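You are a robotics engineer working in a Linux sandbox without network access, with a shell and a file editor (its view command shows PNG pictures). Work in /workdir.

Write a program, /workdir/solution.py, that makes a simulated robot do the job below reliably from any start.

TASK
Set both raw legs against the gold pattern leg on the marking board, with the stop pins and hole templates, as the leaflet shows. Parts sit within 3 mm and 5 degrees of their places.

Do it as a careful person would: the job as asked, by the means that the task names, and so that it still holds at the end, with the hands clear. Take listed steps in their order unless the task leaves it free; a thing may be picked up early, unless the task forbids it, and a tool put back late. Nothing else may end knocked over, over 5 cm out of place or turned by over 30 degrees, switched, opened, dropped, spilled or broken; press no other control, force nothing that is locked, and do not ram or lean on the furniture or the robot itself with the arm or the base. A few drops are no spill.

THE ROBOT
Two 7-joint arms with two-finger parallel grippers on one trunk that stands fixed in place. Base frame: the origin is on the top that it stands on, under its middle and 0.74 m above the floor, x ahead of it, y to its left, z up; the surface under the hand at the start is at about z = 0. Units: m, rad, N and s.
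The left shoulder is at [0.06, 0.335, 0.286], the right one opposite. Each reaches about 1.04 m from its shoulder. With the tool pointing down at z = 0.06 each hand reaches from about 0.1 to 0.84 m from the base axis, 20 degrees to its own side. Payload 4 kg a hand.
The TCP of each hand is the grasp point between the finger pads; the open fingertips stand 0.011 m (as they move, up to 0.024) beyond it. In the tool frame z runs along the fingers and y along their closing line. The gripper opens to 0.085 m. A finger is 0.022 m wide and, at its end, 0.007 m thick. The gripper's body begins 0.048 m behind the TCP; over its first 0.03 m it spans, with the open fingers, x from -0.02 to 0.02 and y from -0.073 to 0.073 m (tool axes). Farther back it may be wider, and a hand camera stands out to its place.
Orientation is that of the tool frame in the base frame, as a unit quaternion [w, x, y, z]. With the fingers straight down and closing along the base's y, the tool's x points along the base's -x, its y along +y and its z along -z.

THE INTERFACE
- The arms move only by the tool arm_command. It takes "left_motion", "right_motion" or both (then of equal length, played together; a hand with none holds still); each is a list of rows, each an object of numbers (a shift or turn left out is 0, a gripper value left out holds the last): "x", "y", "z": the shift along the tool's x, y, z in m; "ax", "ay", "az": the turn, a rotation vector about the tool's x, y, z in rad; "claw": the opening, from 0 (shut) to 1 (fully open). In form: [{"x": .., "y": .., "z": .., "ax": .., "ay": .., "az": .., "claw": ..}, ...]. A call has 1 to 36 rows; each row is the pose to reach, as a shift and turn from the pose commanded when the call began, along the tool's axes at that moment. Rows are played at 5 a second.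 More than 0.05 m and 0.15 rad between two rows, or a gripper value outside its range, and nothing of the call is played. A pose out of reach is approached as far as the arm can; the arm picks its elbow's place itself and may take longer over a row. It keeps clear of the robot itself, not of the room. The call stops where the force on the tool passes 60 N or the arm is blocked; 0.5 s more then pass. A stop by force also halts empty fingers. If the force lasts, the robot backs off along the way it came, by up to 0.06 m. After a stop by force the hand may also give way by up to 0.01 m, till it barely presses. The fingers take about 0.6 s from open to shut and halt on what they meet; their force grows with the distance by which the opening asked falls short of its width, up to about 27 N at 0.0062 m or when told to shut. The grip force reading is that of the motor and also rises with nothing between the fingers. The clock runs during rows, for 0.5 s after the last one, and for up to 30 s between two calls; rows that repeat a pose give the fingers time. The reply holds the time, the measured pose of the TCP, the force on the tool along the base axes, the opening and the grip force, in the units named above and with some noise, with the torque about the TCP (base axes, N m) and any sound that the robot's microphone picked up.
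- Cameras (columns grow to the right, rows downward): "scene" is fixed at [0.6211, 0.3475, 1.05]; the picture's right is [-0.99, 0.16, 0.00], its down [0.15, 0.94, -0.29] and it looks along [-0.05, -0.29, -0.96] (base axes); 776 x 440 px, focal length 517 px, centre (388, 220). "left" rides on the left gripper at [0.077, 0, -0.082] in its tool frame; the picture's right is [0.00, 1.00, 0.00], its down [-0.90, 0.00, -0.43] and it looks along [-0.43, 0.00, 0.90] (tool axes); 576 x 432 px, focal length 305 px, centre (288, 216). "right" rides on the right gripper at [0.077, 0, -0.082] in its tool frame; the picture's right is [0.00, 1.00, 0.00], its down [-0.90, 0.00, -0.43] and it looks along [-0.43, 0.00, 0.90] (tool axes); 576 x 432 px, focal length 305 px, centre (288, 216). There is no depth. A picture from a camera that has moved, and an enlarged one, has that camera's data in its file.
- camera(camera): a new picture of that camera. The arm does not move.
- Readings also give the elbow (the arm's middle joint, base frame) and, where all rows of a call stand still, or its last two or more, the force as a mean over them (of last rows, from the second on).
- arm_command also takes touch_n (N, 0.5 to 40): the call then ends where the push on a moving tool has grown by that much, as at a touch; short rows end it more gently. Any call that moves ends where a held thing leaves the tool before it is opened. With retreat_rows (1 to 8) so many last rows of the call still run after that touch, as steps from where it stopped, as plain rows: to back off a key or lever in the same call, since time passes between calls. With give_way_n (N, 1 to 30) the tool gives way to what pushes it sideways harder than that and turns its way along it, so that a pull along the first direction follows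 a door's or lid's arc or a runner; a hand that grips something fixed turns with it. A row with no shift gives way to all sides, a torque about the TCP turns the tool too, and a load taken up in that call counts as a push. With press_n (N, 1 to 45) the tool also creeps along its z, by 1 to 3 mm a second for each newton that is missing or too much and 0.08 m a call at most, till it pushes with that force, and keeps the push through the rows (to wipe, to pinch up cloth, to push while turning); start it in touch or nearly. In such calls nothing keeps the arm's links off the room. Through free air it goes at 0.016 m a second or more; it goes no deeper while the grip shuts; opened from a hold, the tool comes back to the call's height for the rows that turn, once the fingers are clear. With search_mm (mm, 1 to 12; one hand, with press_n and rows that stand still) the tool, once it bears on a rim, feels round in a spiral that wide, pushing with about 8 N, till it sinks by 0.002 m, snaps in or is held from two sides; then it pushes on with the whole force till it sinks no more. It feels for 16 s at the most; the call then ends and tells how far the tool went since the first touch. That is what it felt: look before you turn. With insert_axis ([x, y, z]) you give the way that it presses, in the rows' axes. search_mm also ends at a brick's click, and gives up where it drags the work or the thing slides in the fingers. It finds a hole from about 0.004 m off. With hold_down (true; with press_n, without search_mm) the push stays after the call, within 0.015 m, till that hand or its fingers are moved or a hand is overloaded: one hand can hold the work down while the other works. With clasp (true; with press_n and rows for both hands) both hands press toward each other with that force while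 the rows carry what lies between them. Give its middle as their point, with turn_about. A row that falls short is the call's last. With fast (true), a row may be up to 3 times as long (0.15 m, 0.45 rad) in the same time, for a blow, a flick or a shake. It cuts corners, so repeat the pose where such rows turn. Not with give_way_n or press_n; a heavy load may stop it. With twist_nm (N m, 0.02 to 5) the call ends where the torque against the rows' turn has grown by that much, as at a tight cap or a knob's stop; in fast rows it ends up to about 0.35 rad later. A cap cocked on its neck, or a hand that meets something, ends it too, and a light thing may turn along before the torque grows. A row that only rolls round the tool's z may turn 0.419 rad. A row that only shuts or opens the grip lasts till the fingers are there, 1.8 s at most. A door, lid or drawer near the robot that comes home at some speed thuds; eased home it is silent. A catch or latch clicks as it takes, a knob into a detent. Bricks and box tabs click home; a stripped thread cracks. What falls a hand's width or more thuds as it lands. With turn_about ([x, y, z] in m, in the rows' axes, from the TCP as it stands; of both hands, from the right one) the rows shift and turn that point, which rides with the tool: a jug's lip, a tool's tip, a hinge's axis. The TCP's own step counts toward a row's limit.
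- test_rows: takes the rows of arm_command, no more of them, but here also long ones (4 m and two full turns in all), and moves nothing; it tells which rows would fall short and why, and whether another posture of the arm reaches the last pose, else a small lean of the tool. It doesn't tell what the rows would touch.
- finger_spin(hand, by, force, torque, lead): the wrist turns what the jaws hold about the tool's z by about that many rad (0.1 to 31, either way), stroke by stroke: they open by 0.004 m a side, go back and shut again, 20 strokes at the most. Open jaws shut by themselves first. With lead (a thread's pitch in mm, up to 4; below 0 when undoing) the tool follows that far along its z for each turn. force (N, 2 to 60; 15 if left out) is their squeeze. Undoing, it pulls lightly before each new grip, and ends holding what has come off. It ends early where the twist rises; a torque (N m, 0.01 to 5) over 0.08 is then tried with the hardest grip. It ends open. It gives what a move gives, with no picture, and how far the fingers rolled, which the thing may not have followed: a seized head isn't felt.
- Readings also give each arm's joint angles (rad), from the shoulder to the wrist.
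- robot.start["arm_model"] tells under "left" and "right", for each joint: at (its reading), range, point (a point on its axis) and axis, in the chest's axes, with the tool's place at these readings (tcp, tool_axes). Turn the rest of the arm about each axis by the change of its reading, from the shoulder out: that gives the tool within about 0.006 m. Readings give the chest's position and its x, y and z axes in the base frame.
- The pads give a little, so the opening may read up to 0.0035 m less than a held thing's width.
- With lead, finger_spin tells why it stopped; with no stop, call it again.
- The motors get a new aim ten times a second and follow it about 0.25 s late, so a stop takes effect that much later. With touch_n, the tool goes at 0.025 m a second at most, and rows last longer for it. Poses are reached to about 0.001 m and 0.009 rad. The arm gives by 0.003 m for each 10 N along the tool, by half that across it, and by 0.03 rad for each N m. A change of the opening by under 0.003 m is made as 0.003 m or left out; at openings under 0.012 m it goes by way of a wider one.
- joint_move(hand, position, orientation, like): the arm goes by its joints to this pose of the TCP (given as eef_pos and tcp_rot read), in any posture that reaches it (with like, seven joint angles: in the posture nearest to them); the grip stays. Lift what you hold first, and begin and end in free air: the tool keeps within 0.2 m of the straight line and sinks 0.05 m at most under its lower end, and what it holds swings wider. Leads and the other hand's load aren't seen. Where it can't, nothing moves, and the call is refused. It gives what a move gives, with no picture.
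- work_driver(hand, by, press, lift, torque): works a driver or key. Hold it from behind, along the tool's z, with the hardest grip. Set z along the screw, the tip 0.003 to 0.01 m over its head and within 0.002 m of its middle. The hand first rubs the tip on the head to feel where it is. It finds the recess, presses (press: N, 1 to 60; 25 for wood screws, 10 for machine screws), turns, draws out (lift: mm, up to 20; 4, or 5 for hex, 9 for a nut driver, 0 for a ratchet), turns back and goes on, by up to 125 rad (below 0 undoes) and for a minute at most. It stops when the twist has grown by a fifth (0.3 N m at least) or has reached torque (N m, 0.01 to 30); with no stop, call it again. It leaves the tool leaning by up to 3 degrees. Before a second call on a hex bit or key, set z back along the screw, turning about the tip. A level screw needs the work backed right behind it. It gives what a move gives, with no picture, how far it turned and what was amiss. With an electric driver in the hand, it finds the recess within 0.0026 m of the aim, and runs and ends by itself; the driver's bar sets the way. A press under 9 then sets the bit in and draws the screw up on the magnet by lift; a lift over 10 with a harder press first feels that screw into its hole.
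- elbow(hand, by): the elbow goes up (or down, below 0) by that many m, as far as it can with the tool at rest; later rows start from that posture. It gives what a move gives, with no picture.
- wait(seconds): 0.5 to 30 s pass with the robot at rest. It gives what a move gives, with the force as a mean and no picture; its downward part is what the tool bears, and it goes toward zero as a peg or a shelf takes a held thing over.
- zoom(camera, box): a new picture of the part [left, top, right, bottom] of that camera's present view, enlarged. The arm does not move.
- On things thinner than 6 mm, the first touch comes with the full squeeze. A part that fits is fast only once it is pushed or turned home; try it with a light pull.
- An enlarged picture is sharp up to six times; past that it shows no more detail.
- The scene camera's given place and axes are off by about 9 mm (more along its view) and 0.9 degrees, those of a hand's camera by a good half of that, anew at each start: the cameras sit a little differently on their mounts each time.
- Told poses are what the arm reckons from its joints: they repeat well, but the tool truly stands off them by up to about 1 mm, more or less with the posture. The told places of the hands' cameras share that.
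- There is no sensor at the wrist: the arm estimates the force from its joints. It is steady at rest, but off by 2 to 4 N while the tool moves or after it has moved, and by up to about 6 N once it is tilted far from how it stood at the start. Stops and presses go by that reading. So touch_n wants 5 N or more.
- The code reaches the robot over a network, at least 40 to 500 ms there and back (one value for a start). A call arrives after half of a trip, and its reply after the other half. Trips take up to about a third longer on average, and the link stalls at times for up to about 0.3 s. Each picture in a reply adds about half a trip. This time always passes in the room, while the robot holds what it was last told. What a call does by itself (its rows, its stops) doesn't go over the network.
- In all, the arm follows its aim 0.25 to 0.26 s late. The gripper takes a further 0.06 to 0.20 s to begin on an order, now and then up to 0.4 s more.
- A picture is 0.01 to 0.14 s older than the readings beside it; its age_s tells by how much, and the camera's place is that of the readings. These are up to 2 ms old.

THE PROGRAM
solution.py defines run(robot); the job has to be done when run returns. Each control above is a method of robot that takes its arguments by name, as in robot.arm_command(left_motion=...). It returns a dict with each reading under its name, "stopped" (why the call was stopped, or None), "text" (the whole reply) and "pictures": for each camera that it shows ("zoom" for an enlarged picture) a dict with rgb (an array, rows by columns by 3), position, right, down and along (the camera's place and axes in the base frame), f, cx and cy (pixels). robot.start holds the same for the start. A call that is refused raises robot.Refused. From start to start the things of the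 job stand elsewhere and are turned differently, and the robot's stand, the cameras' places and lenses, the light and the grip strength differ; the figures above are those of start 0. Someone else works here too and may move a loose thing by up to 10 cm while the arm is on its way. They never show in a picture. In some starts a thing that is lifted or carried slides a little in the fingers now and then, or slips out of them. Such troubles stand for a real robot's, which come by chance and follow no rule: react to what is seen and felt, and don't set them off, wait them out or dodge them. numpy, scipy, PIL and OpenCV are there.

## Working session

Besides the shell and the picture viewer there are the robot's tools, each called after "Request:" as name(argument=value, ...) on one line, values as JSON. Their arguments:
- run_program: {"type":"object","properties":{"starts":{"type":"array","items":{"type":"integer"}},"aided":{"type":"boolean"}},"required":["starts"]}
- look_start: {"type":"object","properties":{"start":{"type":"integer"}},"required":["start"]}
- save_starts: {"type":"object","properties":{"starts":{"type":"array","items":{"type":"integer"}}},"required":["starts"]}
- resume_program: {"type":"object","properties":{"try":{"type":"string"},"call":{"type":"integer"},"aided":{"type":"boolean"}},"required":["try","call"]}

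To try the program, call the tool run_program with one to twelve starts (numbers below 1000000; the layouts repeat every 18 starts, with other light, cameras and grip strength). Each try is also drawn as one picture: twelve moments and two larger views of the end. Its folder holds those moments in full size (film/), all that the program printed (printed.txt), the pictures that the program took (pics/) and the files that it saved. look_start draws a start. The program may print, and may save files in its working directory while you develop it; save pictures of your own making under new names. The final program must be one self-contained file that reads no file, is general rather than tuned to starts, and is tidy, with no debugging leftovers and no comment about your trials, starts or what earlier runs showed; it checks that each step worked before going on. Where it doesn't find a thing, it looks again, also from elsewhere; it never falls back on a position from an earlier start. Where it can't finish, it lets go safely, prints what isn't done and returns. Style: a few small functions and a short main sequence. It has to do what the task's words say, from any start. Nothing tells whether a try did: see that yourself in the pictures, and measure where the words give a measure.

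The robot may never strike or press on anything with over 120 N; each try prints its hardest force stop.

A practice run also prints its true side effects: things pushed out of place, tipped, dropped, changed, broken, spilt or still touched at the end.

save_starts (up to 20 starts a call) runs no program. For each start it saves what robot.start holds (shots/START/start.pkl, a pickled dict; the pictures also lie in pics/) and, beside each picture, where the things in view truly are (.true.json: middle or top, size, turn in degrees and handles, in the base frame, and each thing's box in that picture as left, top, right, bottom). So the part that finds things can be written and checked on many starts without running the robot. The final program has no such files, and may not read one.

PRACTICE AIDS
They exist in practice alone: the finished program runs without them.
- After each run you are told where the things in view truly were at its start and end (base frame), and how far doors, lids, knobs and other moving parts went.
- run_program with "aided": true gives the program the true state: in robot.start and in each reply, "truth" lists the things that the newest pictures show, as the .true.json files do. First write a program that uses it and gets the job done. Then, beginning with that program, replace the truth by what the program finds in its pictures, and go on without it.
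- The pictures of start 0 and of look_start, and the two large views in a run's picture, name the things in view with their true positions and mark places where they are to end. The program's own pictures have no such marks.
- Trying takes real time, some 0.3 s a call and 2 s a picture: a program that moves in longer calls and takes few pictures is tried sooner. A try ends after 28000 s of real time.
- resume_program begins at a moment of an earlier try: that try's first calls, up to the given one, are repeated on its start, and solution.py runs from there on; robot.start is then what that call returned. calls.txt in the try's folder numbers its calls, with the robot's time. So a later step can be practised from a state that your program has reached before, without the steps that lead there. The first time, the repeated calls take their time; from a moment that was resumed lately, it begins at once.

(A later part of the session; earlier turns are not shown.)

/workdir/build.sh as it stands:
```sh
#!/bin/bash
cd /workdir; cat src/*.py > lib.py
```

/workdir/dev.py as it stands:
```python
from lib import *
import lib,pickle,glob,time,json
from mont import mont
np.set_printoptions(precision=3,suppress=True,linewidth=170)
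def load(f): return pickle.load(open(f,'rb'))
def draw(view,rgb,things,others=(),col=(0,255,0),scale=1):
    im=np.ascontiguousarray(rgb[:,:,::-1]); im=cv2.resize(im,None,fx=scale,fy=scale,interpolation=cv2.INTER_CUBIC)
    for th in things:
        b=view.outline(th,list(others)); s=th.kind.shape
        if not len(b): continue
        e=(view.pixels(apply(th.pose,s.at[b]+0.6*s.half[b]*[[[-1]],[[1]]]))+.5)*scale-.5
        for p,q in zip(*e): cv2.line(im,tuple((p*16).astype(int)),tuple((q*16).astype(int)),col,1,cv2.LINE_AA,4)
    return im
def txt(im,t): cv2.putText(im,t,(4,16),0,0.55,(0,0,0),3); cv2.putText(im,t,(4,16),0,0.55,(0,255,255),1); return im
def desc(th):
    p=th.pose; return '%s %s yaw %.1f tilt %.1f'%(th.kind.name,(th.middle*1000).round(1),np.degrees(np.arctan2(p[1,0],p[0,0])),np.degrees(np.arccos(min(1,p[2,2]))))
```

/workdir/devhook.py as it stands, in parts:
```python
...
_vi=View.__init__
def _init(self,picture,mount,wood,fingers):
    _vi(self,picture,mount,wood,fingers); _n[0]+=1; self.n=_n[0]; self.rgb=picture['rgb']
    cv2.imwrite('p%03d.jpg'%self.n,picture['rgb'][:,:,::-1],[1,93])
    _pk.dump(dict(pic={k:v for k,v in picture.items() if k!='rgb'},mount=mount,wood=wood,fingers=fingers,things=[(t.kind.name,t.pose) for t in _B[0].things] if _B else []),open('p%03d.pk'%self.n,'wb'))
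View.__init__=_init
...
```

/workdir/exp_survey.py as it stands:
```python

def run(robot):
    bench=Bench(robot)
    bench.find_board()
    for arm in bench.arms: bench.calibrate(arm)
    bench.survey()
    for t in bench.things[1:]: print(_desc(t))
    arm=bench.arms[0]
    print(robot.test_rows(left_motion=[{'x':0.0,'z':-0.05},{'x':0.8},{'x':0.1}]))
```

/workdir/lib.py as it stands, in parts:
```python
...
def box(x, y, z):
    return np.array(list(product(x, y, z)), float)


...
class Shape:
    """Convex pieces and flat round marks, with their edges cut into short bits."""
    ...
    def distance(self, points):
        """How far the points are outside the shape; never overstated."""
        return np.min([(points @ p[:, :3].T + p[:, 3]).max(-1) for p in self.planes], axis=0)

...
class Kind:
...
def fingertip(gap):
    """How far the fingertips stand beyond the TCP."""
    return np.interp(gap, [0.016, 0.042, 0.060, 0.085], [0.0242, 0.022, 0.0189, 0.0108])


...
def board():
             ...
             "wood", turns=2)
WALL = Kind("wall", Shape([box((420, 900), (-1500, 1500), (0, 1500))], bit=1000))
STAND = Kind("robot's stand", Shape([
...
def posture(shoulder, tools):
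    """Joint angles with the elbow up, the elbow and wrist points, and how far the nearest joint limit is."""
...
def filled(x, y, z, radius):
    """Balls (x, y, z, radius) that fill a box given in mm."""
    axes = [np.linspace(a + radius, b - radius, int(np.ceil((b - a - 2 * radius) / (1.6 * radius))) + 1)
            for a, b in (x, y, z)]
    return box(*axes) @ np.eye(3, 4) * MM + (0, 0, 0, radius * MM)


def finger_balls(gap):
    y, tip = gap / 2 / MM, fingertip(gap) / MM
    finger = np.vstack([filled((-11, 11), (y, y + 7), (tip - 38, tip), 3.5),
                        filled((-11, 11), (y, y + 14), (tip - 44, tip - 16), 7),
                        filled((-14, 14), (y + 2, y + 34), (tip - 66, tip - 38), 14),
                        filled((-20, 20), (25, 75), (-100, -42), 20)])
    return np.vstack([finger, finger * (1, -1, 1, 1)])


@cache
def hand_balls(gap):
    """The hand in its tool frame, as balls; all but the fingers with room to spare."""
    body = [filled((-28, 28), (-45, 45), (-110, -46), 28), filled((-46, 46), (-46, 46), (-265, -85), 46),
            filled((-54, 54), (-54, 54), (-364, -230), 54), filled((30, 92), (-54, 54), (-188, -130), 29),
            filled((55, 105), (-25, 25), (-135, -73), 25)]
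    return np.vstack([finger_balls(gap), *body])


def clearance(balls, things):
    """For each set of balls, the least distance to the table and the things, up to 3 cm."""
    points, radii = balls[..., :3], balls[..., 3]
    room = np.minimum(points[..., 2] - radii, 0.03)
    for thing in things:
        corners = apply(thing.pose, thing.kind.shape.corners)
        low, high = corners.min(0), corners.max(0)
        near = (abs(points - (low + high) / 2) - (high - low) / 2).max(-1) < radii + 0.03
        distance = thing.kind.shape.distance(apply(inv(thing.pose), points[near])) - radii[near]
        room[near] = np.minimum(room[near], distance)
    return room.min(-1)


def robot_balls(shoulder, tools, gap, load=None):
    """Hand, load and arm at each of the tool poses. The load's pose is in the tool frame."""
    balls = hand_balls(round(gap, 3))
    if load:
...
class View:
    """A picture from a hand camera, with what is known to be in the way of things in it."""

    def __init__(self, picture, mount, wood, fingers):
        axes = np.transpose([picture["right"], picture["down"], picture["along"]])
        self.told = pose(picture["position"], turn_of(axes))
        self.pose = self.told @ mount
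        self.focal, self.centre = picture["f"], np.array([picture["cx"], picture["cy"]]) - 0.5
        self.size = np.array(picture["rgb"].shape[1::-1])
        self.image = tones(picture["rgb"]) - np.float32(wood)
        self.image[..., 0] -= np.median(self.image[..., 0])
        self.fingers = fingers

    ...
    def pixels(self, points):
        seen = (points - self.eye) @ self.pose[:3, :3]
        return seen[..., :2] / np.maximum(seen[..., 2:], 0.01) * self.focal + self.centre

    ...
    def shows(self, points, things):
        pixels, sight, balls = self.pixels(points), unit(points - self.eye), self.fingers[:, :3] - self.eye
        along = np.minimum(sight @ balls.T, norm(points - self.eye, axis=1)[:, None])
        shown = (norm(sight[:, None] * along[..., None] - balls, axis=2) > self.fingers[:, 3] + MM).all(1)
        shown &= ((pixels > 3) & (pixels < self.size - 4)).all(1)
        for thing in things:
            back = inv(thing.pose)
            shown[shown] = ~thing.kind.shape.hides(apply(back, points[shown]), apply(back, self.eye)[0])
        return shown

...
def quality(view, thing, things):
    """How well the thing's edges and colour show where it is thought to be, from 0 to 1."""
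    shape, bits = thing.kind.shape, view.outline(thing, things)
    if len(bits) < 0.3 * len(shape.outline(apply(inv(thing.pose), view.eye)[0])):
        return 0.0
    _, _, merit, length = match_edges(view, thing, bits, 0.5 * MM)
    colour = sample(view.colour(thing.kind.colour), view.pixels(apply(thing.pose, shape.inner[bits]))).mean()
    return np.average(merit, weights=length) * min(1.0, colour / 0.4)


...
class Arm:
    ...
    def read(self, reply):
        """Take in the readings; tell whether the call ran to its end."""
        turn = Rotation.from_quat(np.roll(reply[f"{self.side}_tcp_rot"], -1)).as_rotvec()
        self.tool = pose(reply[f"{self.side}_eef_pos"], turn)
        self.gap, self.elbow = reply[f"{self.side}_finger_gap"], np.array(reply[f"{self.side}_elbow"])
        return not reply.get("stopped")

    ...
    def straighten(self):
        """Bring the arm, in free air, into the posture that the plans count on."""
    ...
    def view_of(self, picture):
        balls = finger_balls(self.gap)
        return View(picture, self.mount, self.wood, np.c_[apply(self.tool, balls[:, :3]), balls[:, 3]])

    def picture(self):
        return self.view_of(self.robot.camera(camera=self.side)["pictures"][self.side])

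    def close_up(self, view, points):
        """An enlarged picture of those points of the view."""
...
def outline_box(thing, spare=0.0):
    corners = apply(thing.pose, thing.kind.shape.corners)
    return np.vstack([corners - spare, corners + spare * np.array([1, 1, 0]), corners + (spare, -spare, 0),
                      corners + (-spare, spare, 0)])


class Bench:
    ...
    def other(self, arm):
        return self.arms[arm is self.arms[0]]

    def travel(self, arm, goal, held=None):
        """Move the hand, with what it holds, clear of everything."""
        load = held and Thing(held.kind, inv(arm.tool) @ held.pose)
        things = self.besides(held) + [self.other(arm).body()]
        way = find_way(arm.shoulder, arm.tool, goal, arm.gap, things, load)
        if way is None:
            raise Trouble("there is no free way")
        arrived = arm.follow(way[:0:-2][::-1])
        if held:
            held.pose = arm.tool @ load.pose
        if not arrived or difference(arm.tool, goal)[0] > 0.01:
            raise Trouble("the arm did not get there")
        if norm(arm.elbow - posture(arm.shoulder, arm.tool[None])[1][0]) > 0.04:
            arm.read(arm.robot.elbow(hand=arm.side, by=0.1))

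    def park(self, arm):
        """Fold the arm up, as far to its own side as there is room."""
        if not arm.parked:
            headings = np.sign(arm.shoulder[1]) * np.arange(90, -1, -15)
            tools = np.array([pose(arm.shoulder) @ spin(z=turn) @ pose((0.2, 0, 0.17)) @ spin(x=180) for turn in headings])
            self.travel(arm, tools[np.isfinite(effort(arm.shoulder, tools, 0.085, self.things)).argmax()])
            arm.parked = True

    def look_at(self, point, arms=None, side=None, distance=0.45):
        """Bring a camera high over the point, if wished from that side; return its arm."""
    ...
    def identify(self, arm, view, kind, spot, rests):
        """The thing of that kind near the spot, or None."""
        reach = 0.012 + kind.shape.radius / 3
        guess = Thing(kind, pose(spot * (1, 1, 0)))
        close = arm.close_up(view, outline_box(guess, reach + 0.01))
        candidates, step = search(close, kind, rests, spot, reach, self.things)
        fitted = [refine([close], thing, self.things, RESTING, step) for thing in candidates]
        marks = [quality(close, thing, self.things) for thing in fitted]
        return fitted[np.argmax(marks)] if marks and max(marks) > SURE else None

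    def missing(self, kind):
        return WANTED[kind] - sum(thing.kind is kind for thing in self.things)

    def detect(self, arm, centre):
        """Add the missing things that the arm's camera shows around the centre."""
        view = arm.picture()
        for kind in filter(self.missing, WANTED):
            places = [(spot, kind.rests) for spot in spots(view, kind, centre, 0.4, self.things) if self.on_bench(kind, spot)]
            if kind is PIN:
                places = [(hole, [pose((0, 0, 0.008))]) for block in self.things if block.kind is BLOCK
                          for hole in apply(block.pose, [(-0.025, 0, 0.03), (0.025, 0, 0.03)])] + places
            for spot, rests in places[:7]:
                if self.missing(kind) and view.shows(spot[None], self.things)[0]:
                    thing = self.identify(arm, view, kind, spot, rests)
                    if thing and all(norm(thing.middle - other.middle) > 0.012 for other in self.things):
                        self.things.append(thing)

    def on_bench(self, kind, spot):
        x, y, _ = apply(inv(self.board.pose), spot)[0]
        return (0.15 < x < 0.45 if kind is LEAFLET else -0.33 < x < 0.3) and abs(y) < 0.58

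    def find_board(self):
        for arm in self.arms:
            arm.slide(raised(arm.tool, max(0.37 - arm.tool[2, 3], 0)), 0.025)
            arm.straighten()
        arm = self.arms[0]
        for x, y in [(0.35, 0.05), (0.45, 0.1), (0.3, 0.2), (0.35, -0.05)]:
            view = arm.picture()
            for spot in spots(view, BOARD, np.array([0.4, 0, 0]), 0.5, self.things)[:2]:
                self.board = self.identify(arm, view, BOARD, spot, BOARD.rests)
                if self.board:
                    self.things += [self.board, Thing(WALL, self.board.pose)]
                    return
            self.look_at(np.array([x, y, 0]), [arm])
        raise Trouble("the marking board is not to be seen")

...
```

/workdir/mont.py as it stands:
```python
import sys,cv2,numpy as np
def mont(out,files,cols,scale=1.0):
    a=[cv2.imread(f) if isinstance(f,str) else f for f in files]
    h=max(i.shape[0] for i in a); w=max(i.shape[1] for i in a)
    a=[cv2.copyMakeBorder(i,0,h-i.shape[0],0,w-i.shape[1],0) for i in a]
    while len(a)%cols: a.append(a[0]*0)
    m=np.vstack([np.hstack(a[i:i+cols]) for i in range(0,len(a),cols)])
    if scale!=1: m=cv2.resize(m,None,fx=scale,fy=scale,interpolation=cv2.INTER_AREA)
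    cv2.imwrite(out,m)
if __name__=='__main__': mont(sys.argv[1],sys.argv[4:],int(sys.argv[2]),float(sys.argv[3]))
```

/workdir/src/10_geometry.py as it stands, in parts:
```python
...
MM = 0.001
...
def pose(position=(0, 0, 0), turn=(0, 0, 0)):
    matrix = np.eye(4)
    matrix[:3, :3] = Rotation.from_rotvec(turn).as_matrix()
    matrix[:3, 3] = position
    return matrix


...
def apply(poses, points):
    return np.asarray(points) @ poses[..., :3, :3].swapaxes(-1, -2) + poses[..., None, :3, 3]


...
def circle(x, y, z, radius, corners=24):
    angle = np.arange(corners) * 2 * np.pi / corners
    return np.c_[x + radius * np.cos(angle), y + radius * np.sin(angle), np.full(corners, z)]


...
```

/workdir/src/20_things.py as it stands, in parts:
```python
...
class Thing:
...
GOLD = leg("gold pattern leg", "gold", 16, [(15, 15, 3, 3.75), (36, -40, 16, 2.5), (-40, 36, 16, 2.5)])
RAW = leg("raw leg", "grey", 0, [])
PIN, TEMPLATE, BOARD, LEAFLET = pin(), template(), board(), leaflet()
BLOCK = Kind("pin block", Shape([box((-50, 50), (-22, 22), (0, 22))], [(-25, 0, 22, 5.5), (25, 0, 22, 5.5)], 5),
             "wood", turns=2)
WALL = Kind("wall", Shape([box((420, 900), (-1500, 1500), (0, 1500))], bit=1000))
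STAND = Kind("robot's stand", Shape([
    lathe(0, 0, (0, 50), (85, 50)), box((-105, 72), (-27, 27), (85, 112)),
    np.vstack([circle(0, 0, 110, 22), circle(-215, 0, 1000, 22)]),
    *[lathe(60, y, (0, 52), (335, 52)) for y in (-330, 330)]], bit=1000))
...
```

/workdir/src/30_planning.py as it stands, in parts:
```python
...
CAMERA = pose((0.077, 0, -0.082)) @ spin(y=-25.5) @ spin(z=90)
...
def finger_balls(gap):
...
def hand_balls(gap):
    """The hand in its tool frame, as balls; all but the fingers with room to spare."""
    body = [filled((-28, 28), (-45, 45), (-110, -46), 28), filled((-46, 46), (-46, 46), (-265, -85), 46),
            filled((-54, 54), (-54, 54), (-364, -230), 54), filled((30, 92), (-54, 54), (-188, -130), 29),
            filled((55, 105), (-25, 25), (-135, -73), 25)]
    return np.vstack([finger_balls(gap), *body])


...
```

View /workdir/v/a.png

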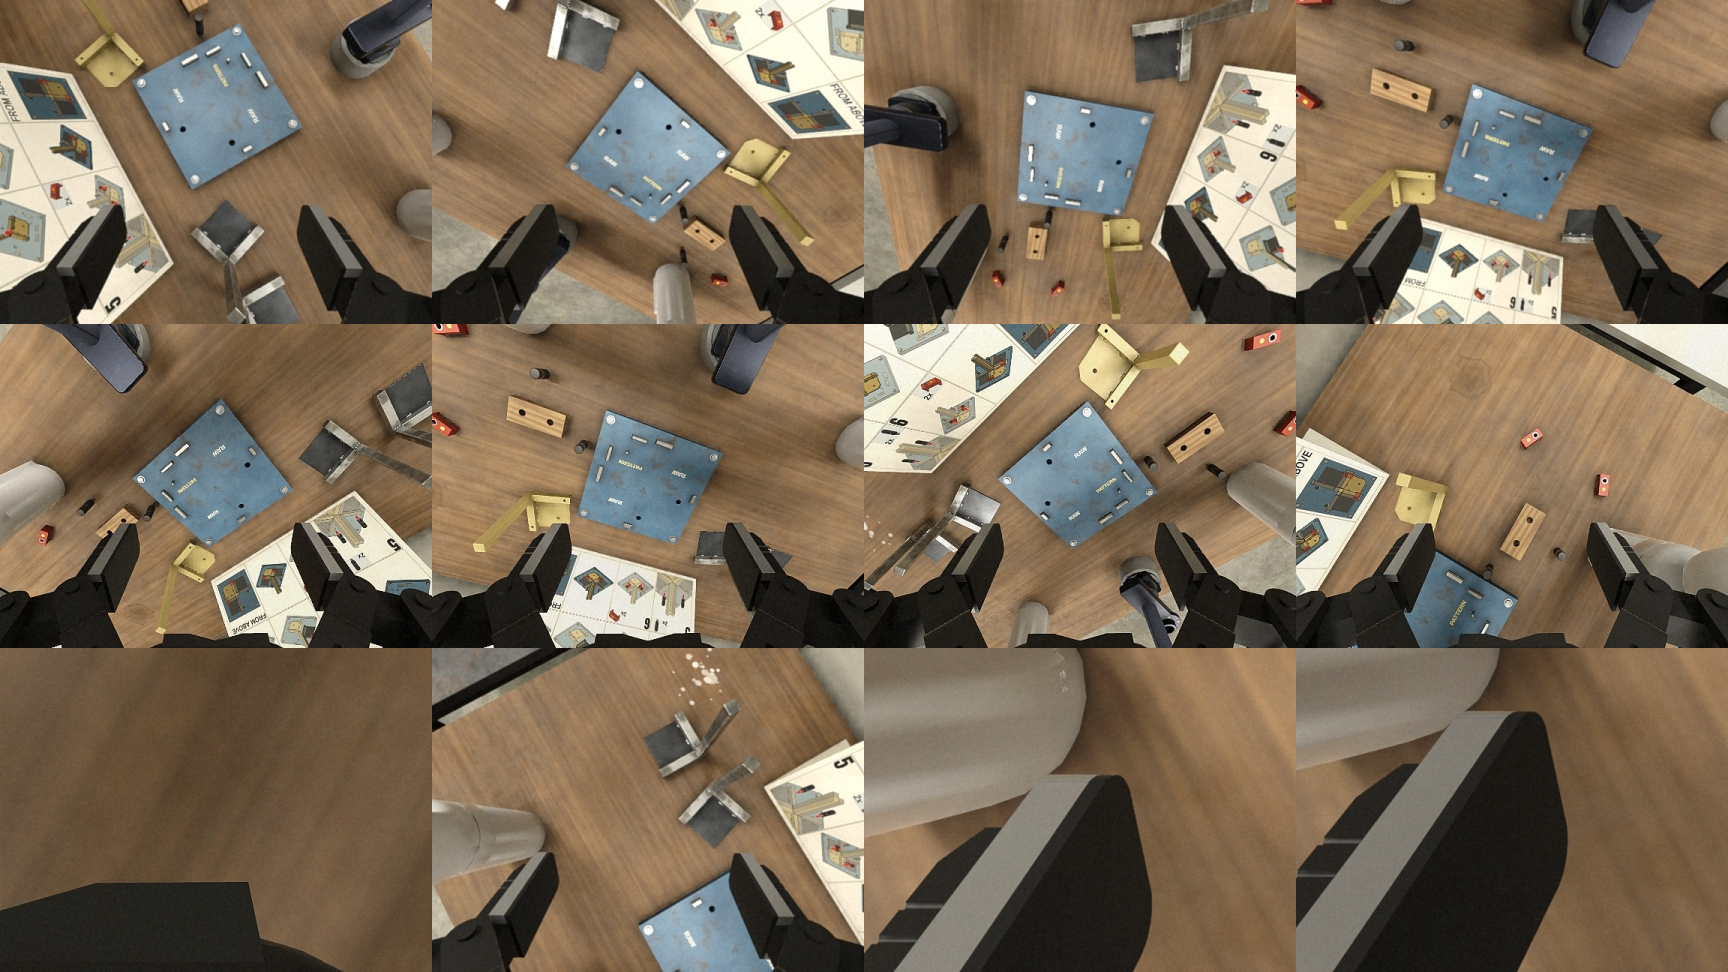

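```bash
cd /workdir && cat >> dev.py <<'E'
KINDS={k.name:k for k in (GOLD,RAW,PIN,TEMPLATE,BLOCK,LEAFLET,BOARD,WALL,STAND)}
def rec(run,n):
    d=glob.glob('runs/%s*'%run)[0]; r=load('%s/p%03d.pk'%(d,n)); p=r['pic']; p['rgb']=cv2.imread('%s/p%03d.jpg'%(d,n))[:,:,::-1]
    v=View(p,r['mount'],r['wood'],r['fingers']); v.rgb=p['rgb']
    return v,[Thing(KINDS[k],P) for k,P in r['things']]
E
cat > t2.py <<'E'
from dev import *
import os
mount=pose(np.array([-0.1,2.4,-9])*MM,np.array([2.7,4.4,3.6])*MM)
out=[]
for f,gap in [('runs/007_start7/own0.pkl',None),('runs/007_start7/own1.pkl',None),('runs/007_start7/own2.pkl',None),('runs/006_start7/pin1_hov.pkl',.016)]:
    p=load(f); print(p.keys())
    v=View(p,mount,np.zeros(3),None); tool=v.told@inv(CAMERA)
    gap=gap or {'0':.085,'1':.0424,'2':.0164}[f[-5]]
    b=hand_balls(gap)[:len(finger_balls(gap))+2]; P=apply(tool,b[:,:3]); im=np.ascontiguousarray(p['rgb'][:,:,::-1]); im=(255*(im/255)**.6).astype('u1')
    for c,r,X in zip(v.pixels(P),b[:,3],P): cv2.circle(im,tuple(c.astype(int)),int(r*v.focal/((X-v.eye)@v.pose[:3,2])),(0,255,0),1)
    out.append(im)
mont('v/a.png',out,2,1.3)
E
python3 t2.py
```

```text
dict_keys(['position', 'right', 'down', 'along', 'f', 'cx', 'cy', 'age_s', 'rgb', 'tool'])
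dict_keys(['position', 'right', 'down', 'along', 'f', 'cx', 'cy', 'age_s', 'rgb', 'tool'])
dict_keys(['position', 'right', 'down', 'along', 'f', 'cx', 'cy', 'age_s', 'rgb', 'tool'])
dict_keys(['position', 'right', 'down', 'along', 'f', 'cx', 'cy', 'age_s', 'rgb', 'tool'])
```

View /workdir/v/a.png

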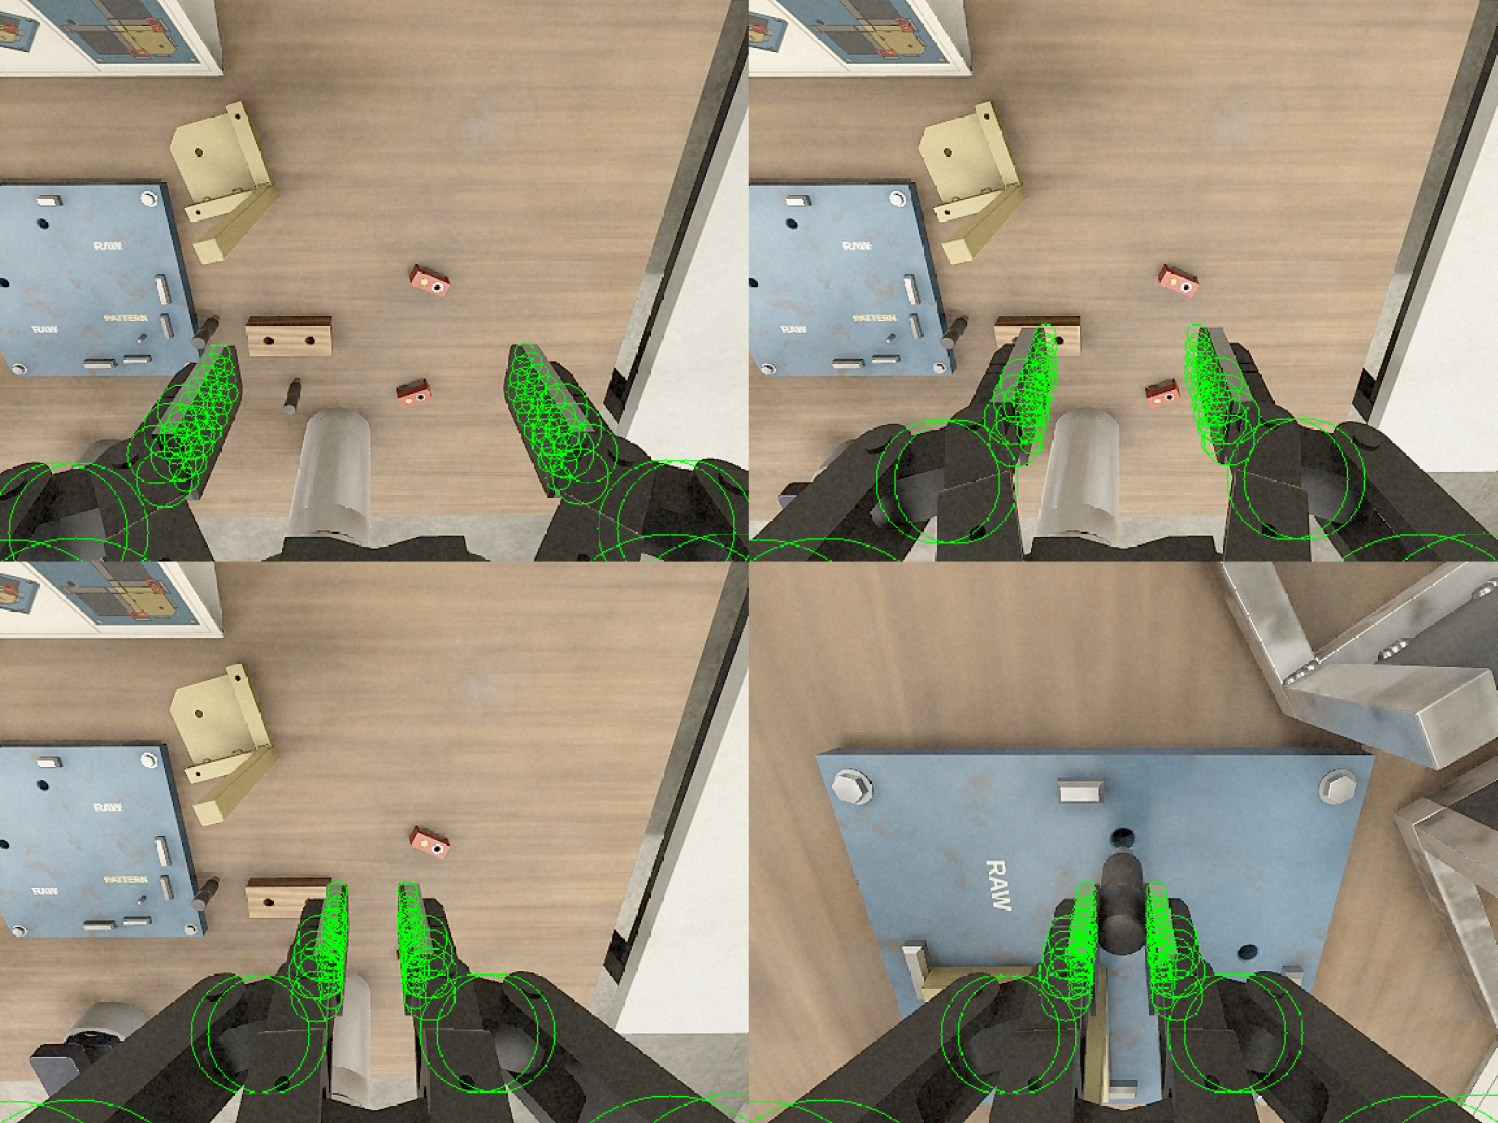

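```bash
cd /workdir && cat > ed.py <<'E'
import glob
def sub(a,b,n=1):
    hits=[f for f in sorted(glob.glob('/workdir/src/*.py')) if a in open(f).read()]
    assert len(hits)==1,(hits,a)
    s=open(hits[0]).read(); assert s.count(a)==n,(s.count(a),a); open(hits[0],'w').write(s.replace(a,b))
def cut(a,z,b):
    """replace from a up to (not including) z"""
    hits=[f for f in sorted(glob.glob('/workdir/src/*.py')) if a in open(f).read()]
    assert len(hits)==1,(hits,a)
    s=open(hits[0]).read(); assert s.count(a)==1; i=s.index(a); j=s.index(z,i+1) if z else len(s); open(hits[0],'w').write(s[:i]+b+s[j:])
E
python3 - <<'E'
from ed import *
cut('def finger_balls(gap):','def clearance','''@cache
def hand_balls(gap):
    """The hand in its tool frame, as balls; all but the fingers with room to spare."""
    y, tip = gap / 2 / MM, fingertip(gap) / MM
    finger = np.vstack([filled((-11, 11), (y, y + 7), (tip - 38, tip), 3.5),
                        filled((-11, 11), (y, y + 14), (tip - 44, tip - 6), 7),
                        filled((-14, 14), (y + 2, y + 34), (tip - 66, tip - 36), 14),
                        filled((-20, 20), (25, 77), (-100, -38), 20)])
    body = [filled((-28, 28), (-45, 45), (-110, -46), 28), filled((-46, 46), (-46, 46), (-265, -85), 46),
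            filled((-54, 54), (-54, 54), (-364, -230), 54), filled((30, 92), (-54, 54), (-188, -130), 29),
            filled((55, 105), (-25, 25), (-135, -73), 25)]
    return np.vstack([finger, finger * (1, -1, 1, 1), *body])


@cache
def hand_in_view(gap):
    """What the hand hides from its own camera."""
    y, tip = gap / 2 / MM - 1.5, fingertip(gap) / MM
    finger = np.vstack([box((-14, 14), (y, y + 17), [tip + 3]), box((-18, 18), (y, y + 44), [tip - 36]),
                        box((-24, 24), (max(y - 25, 5), 85), [-65])])
    return Kind("hand", Shape([finger, finger * (1, -1, 1), box((-28, 28), (-50, 50), (-70, -46))], bit=1000))


''')
cut('        pixels, sight, balls = self.pixels','            back = inv(thing.pose)','''        pixels = self.pixels(points)
        shown = ((pixels > 3) & (pixels < self.size - 4)).all(1)
        for thing in [self.hand] + things:
''')
sub('wood, fingers):','wood, hand):'); sub('self.fingers = fingers','self.hand = hand')
cut('        balls = finger_balls(self.gap)','    def picture','''        return View(picture, self.mount, self.wood, Thing(hand_in_view(round(self.gap, 3)), self.tool))

''')
sub('if len(bits) < 0.3 * len','if len(bits) < 0.45 * len')
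sub('''        if norm(arm.elbow - posture(arm.shoulder, arm.tool[None])[1][0]) > 0.04:
            arm.read(arm.robot.elbow(hand=arm.side, by=0.1))
''','''        if not held and goal[2, 3] > 0.33 and norm(arm.elbow - posture(arm.shoulder, goal[None])[1]) > 0.04:
            arm.straighten()
''')
sub('np.arange(90, -1, -15)','np.arange(90, -31, -15)')
sub('''                    self.things += [self.board, Thing(WALL, self.board.pose)]
''','''                    shoulders = apply(inv(self.board.pose), [arm.shoulder for arm in self.arms])
                    wall = self.board.pose @ pose((max(0.42, shoulders[:, 0].max() + 0.13), 0, 0))
                    self.things += [self.board, Thing(WALL, wall)]
''')
sub('box((420, 900), (-1500','box((0, 500), (-1500')
sub('''        marks = [quality(close, thing, self.things) for thing in fitted]
''','''        marks = [quality(close, thing, self.things) * self.has_room(thing) for thing in fitted]
''')
sub('''    def missing(self, kind):''','''    def has_room(self, thing):
        points = apply(thing.pose, thing.kind.shape.skin)
        others = [other for other in self.things if (thing.kind, other.kind) != (PIN, BLOCK) and other.kind is not WALL]
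        return all(other.kind.shape.distance(apply(inv(other.pose), points)).min() > -4 * MM for other in others)

    def missing(self, kind):''')
sub('''                    if thing and all(norm(thing.middle - other.middle) > 0.012 for other in self.things):''','''                    if thing and all(norm(thing.middle - other.middle) > 0.012 for other in self.things):''')
sub('''(0.15 < x < 0.45 if''','''(0.15 < x < 0.45 if''')
sub('''        for x, y in [(0.35, 0.05), (0.45, 0.1), (0.3, 0.2), (0.35, -0.05)]:
            view = arm.picture()
''','''        for x, y in [(0.38, 0.0), (0.45, 0.1), (0.3, 0.2), (0.35, -0.1)]:
            view = self.look_at(np.array([x, y, 0]), [arm], side=np.pi / 2).picture()
''')
sub('''            self.look_at(np.array([x, y, 0]), [arm])
''','')
sub('''            view = arm.picture()
            views.append(arm.close_up(view, outline_box(self.board, 0.01)))''','''            views.append(arm.close_up(arm.picture(), outline_box(self.board, 0.01)))''')
s=open('devhook.py').read()
s=s.replace('wood,fingers):','wood,hand):').replace('_vi(self,picture,mount,wood,fingers)','_vi(self,picture,mount,wood,hand)').replace('fingers=fingers','tool=hand.pose,gap=_G[0]').replace('_n=[0]','_n=[0]; _G=[0]\n_hv=hand_in_view\ndef hand_in_view(g): _G[0]=g; return _hv(g)')
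open('devhook.py','w').write(s)
s=open('dev.py').read().replace("r['fingers'])","Thing(hand_in_view(r['gap']),r['tool']))"); open('dev.py','w').write(s)
E
sed -i '/test_rows/d' exp_survey.py
cat > mk.sh <<'E'
#!/bin/bash
cd /workdir; ./build.sh; cat lib.py devhook.py $1 > solution.py; python3 -c "import solution"
E
chmod +x mk.sh; ./mk.sh exp_survey.py
```

```text
(no output)
```

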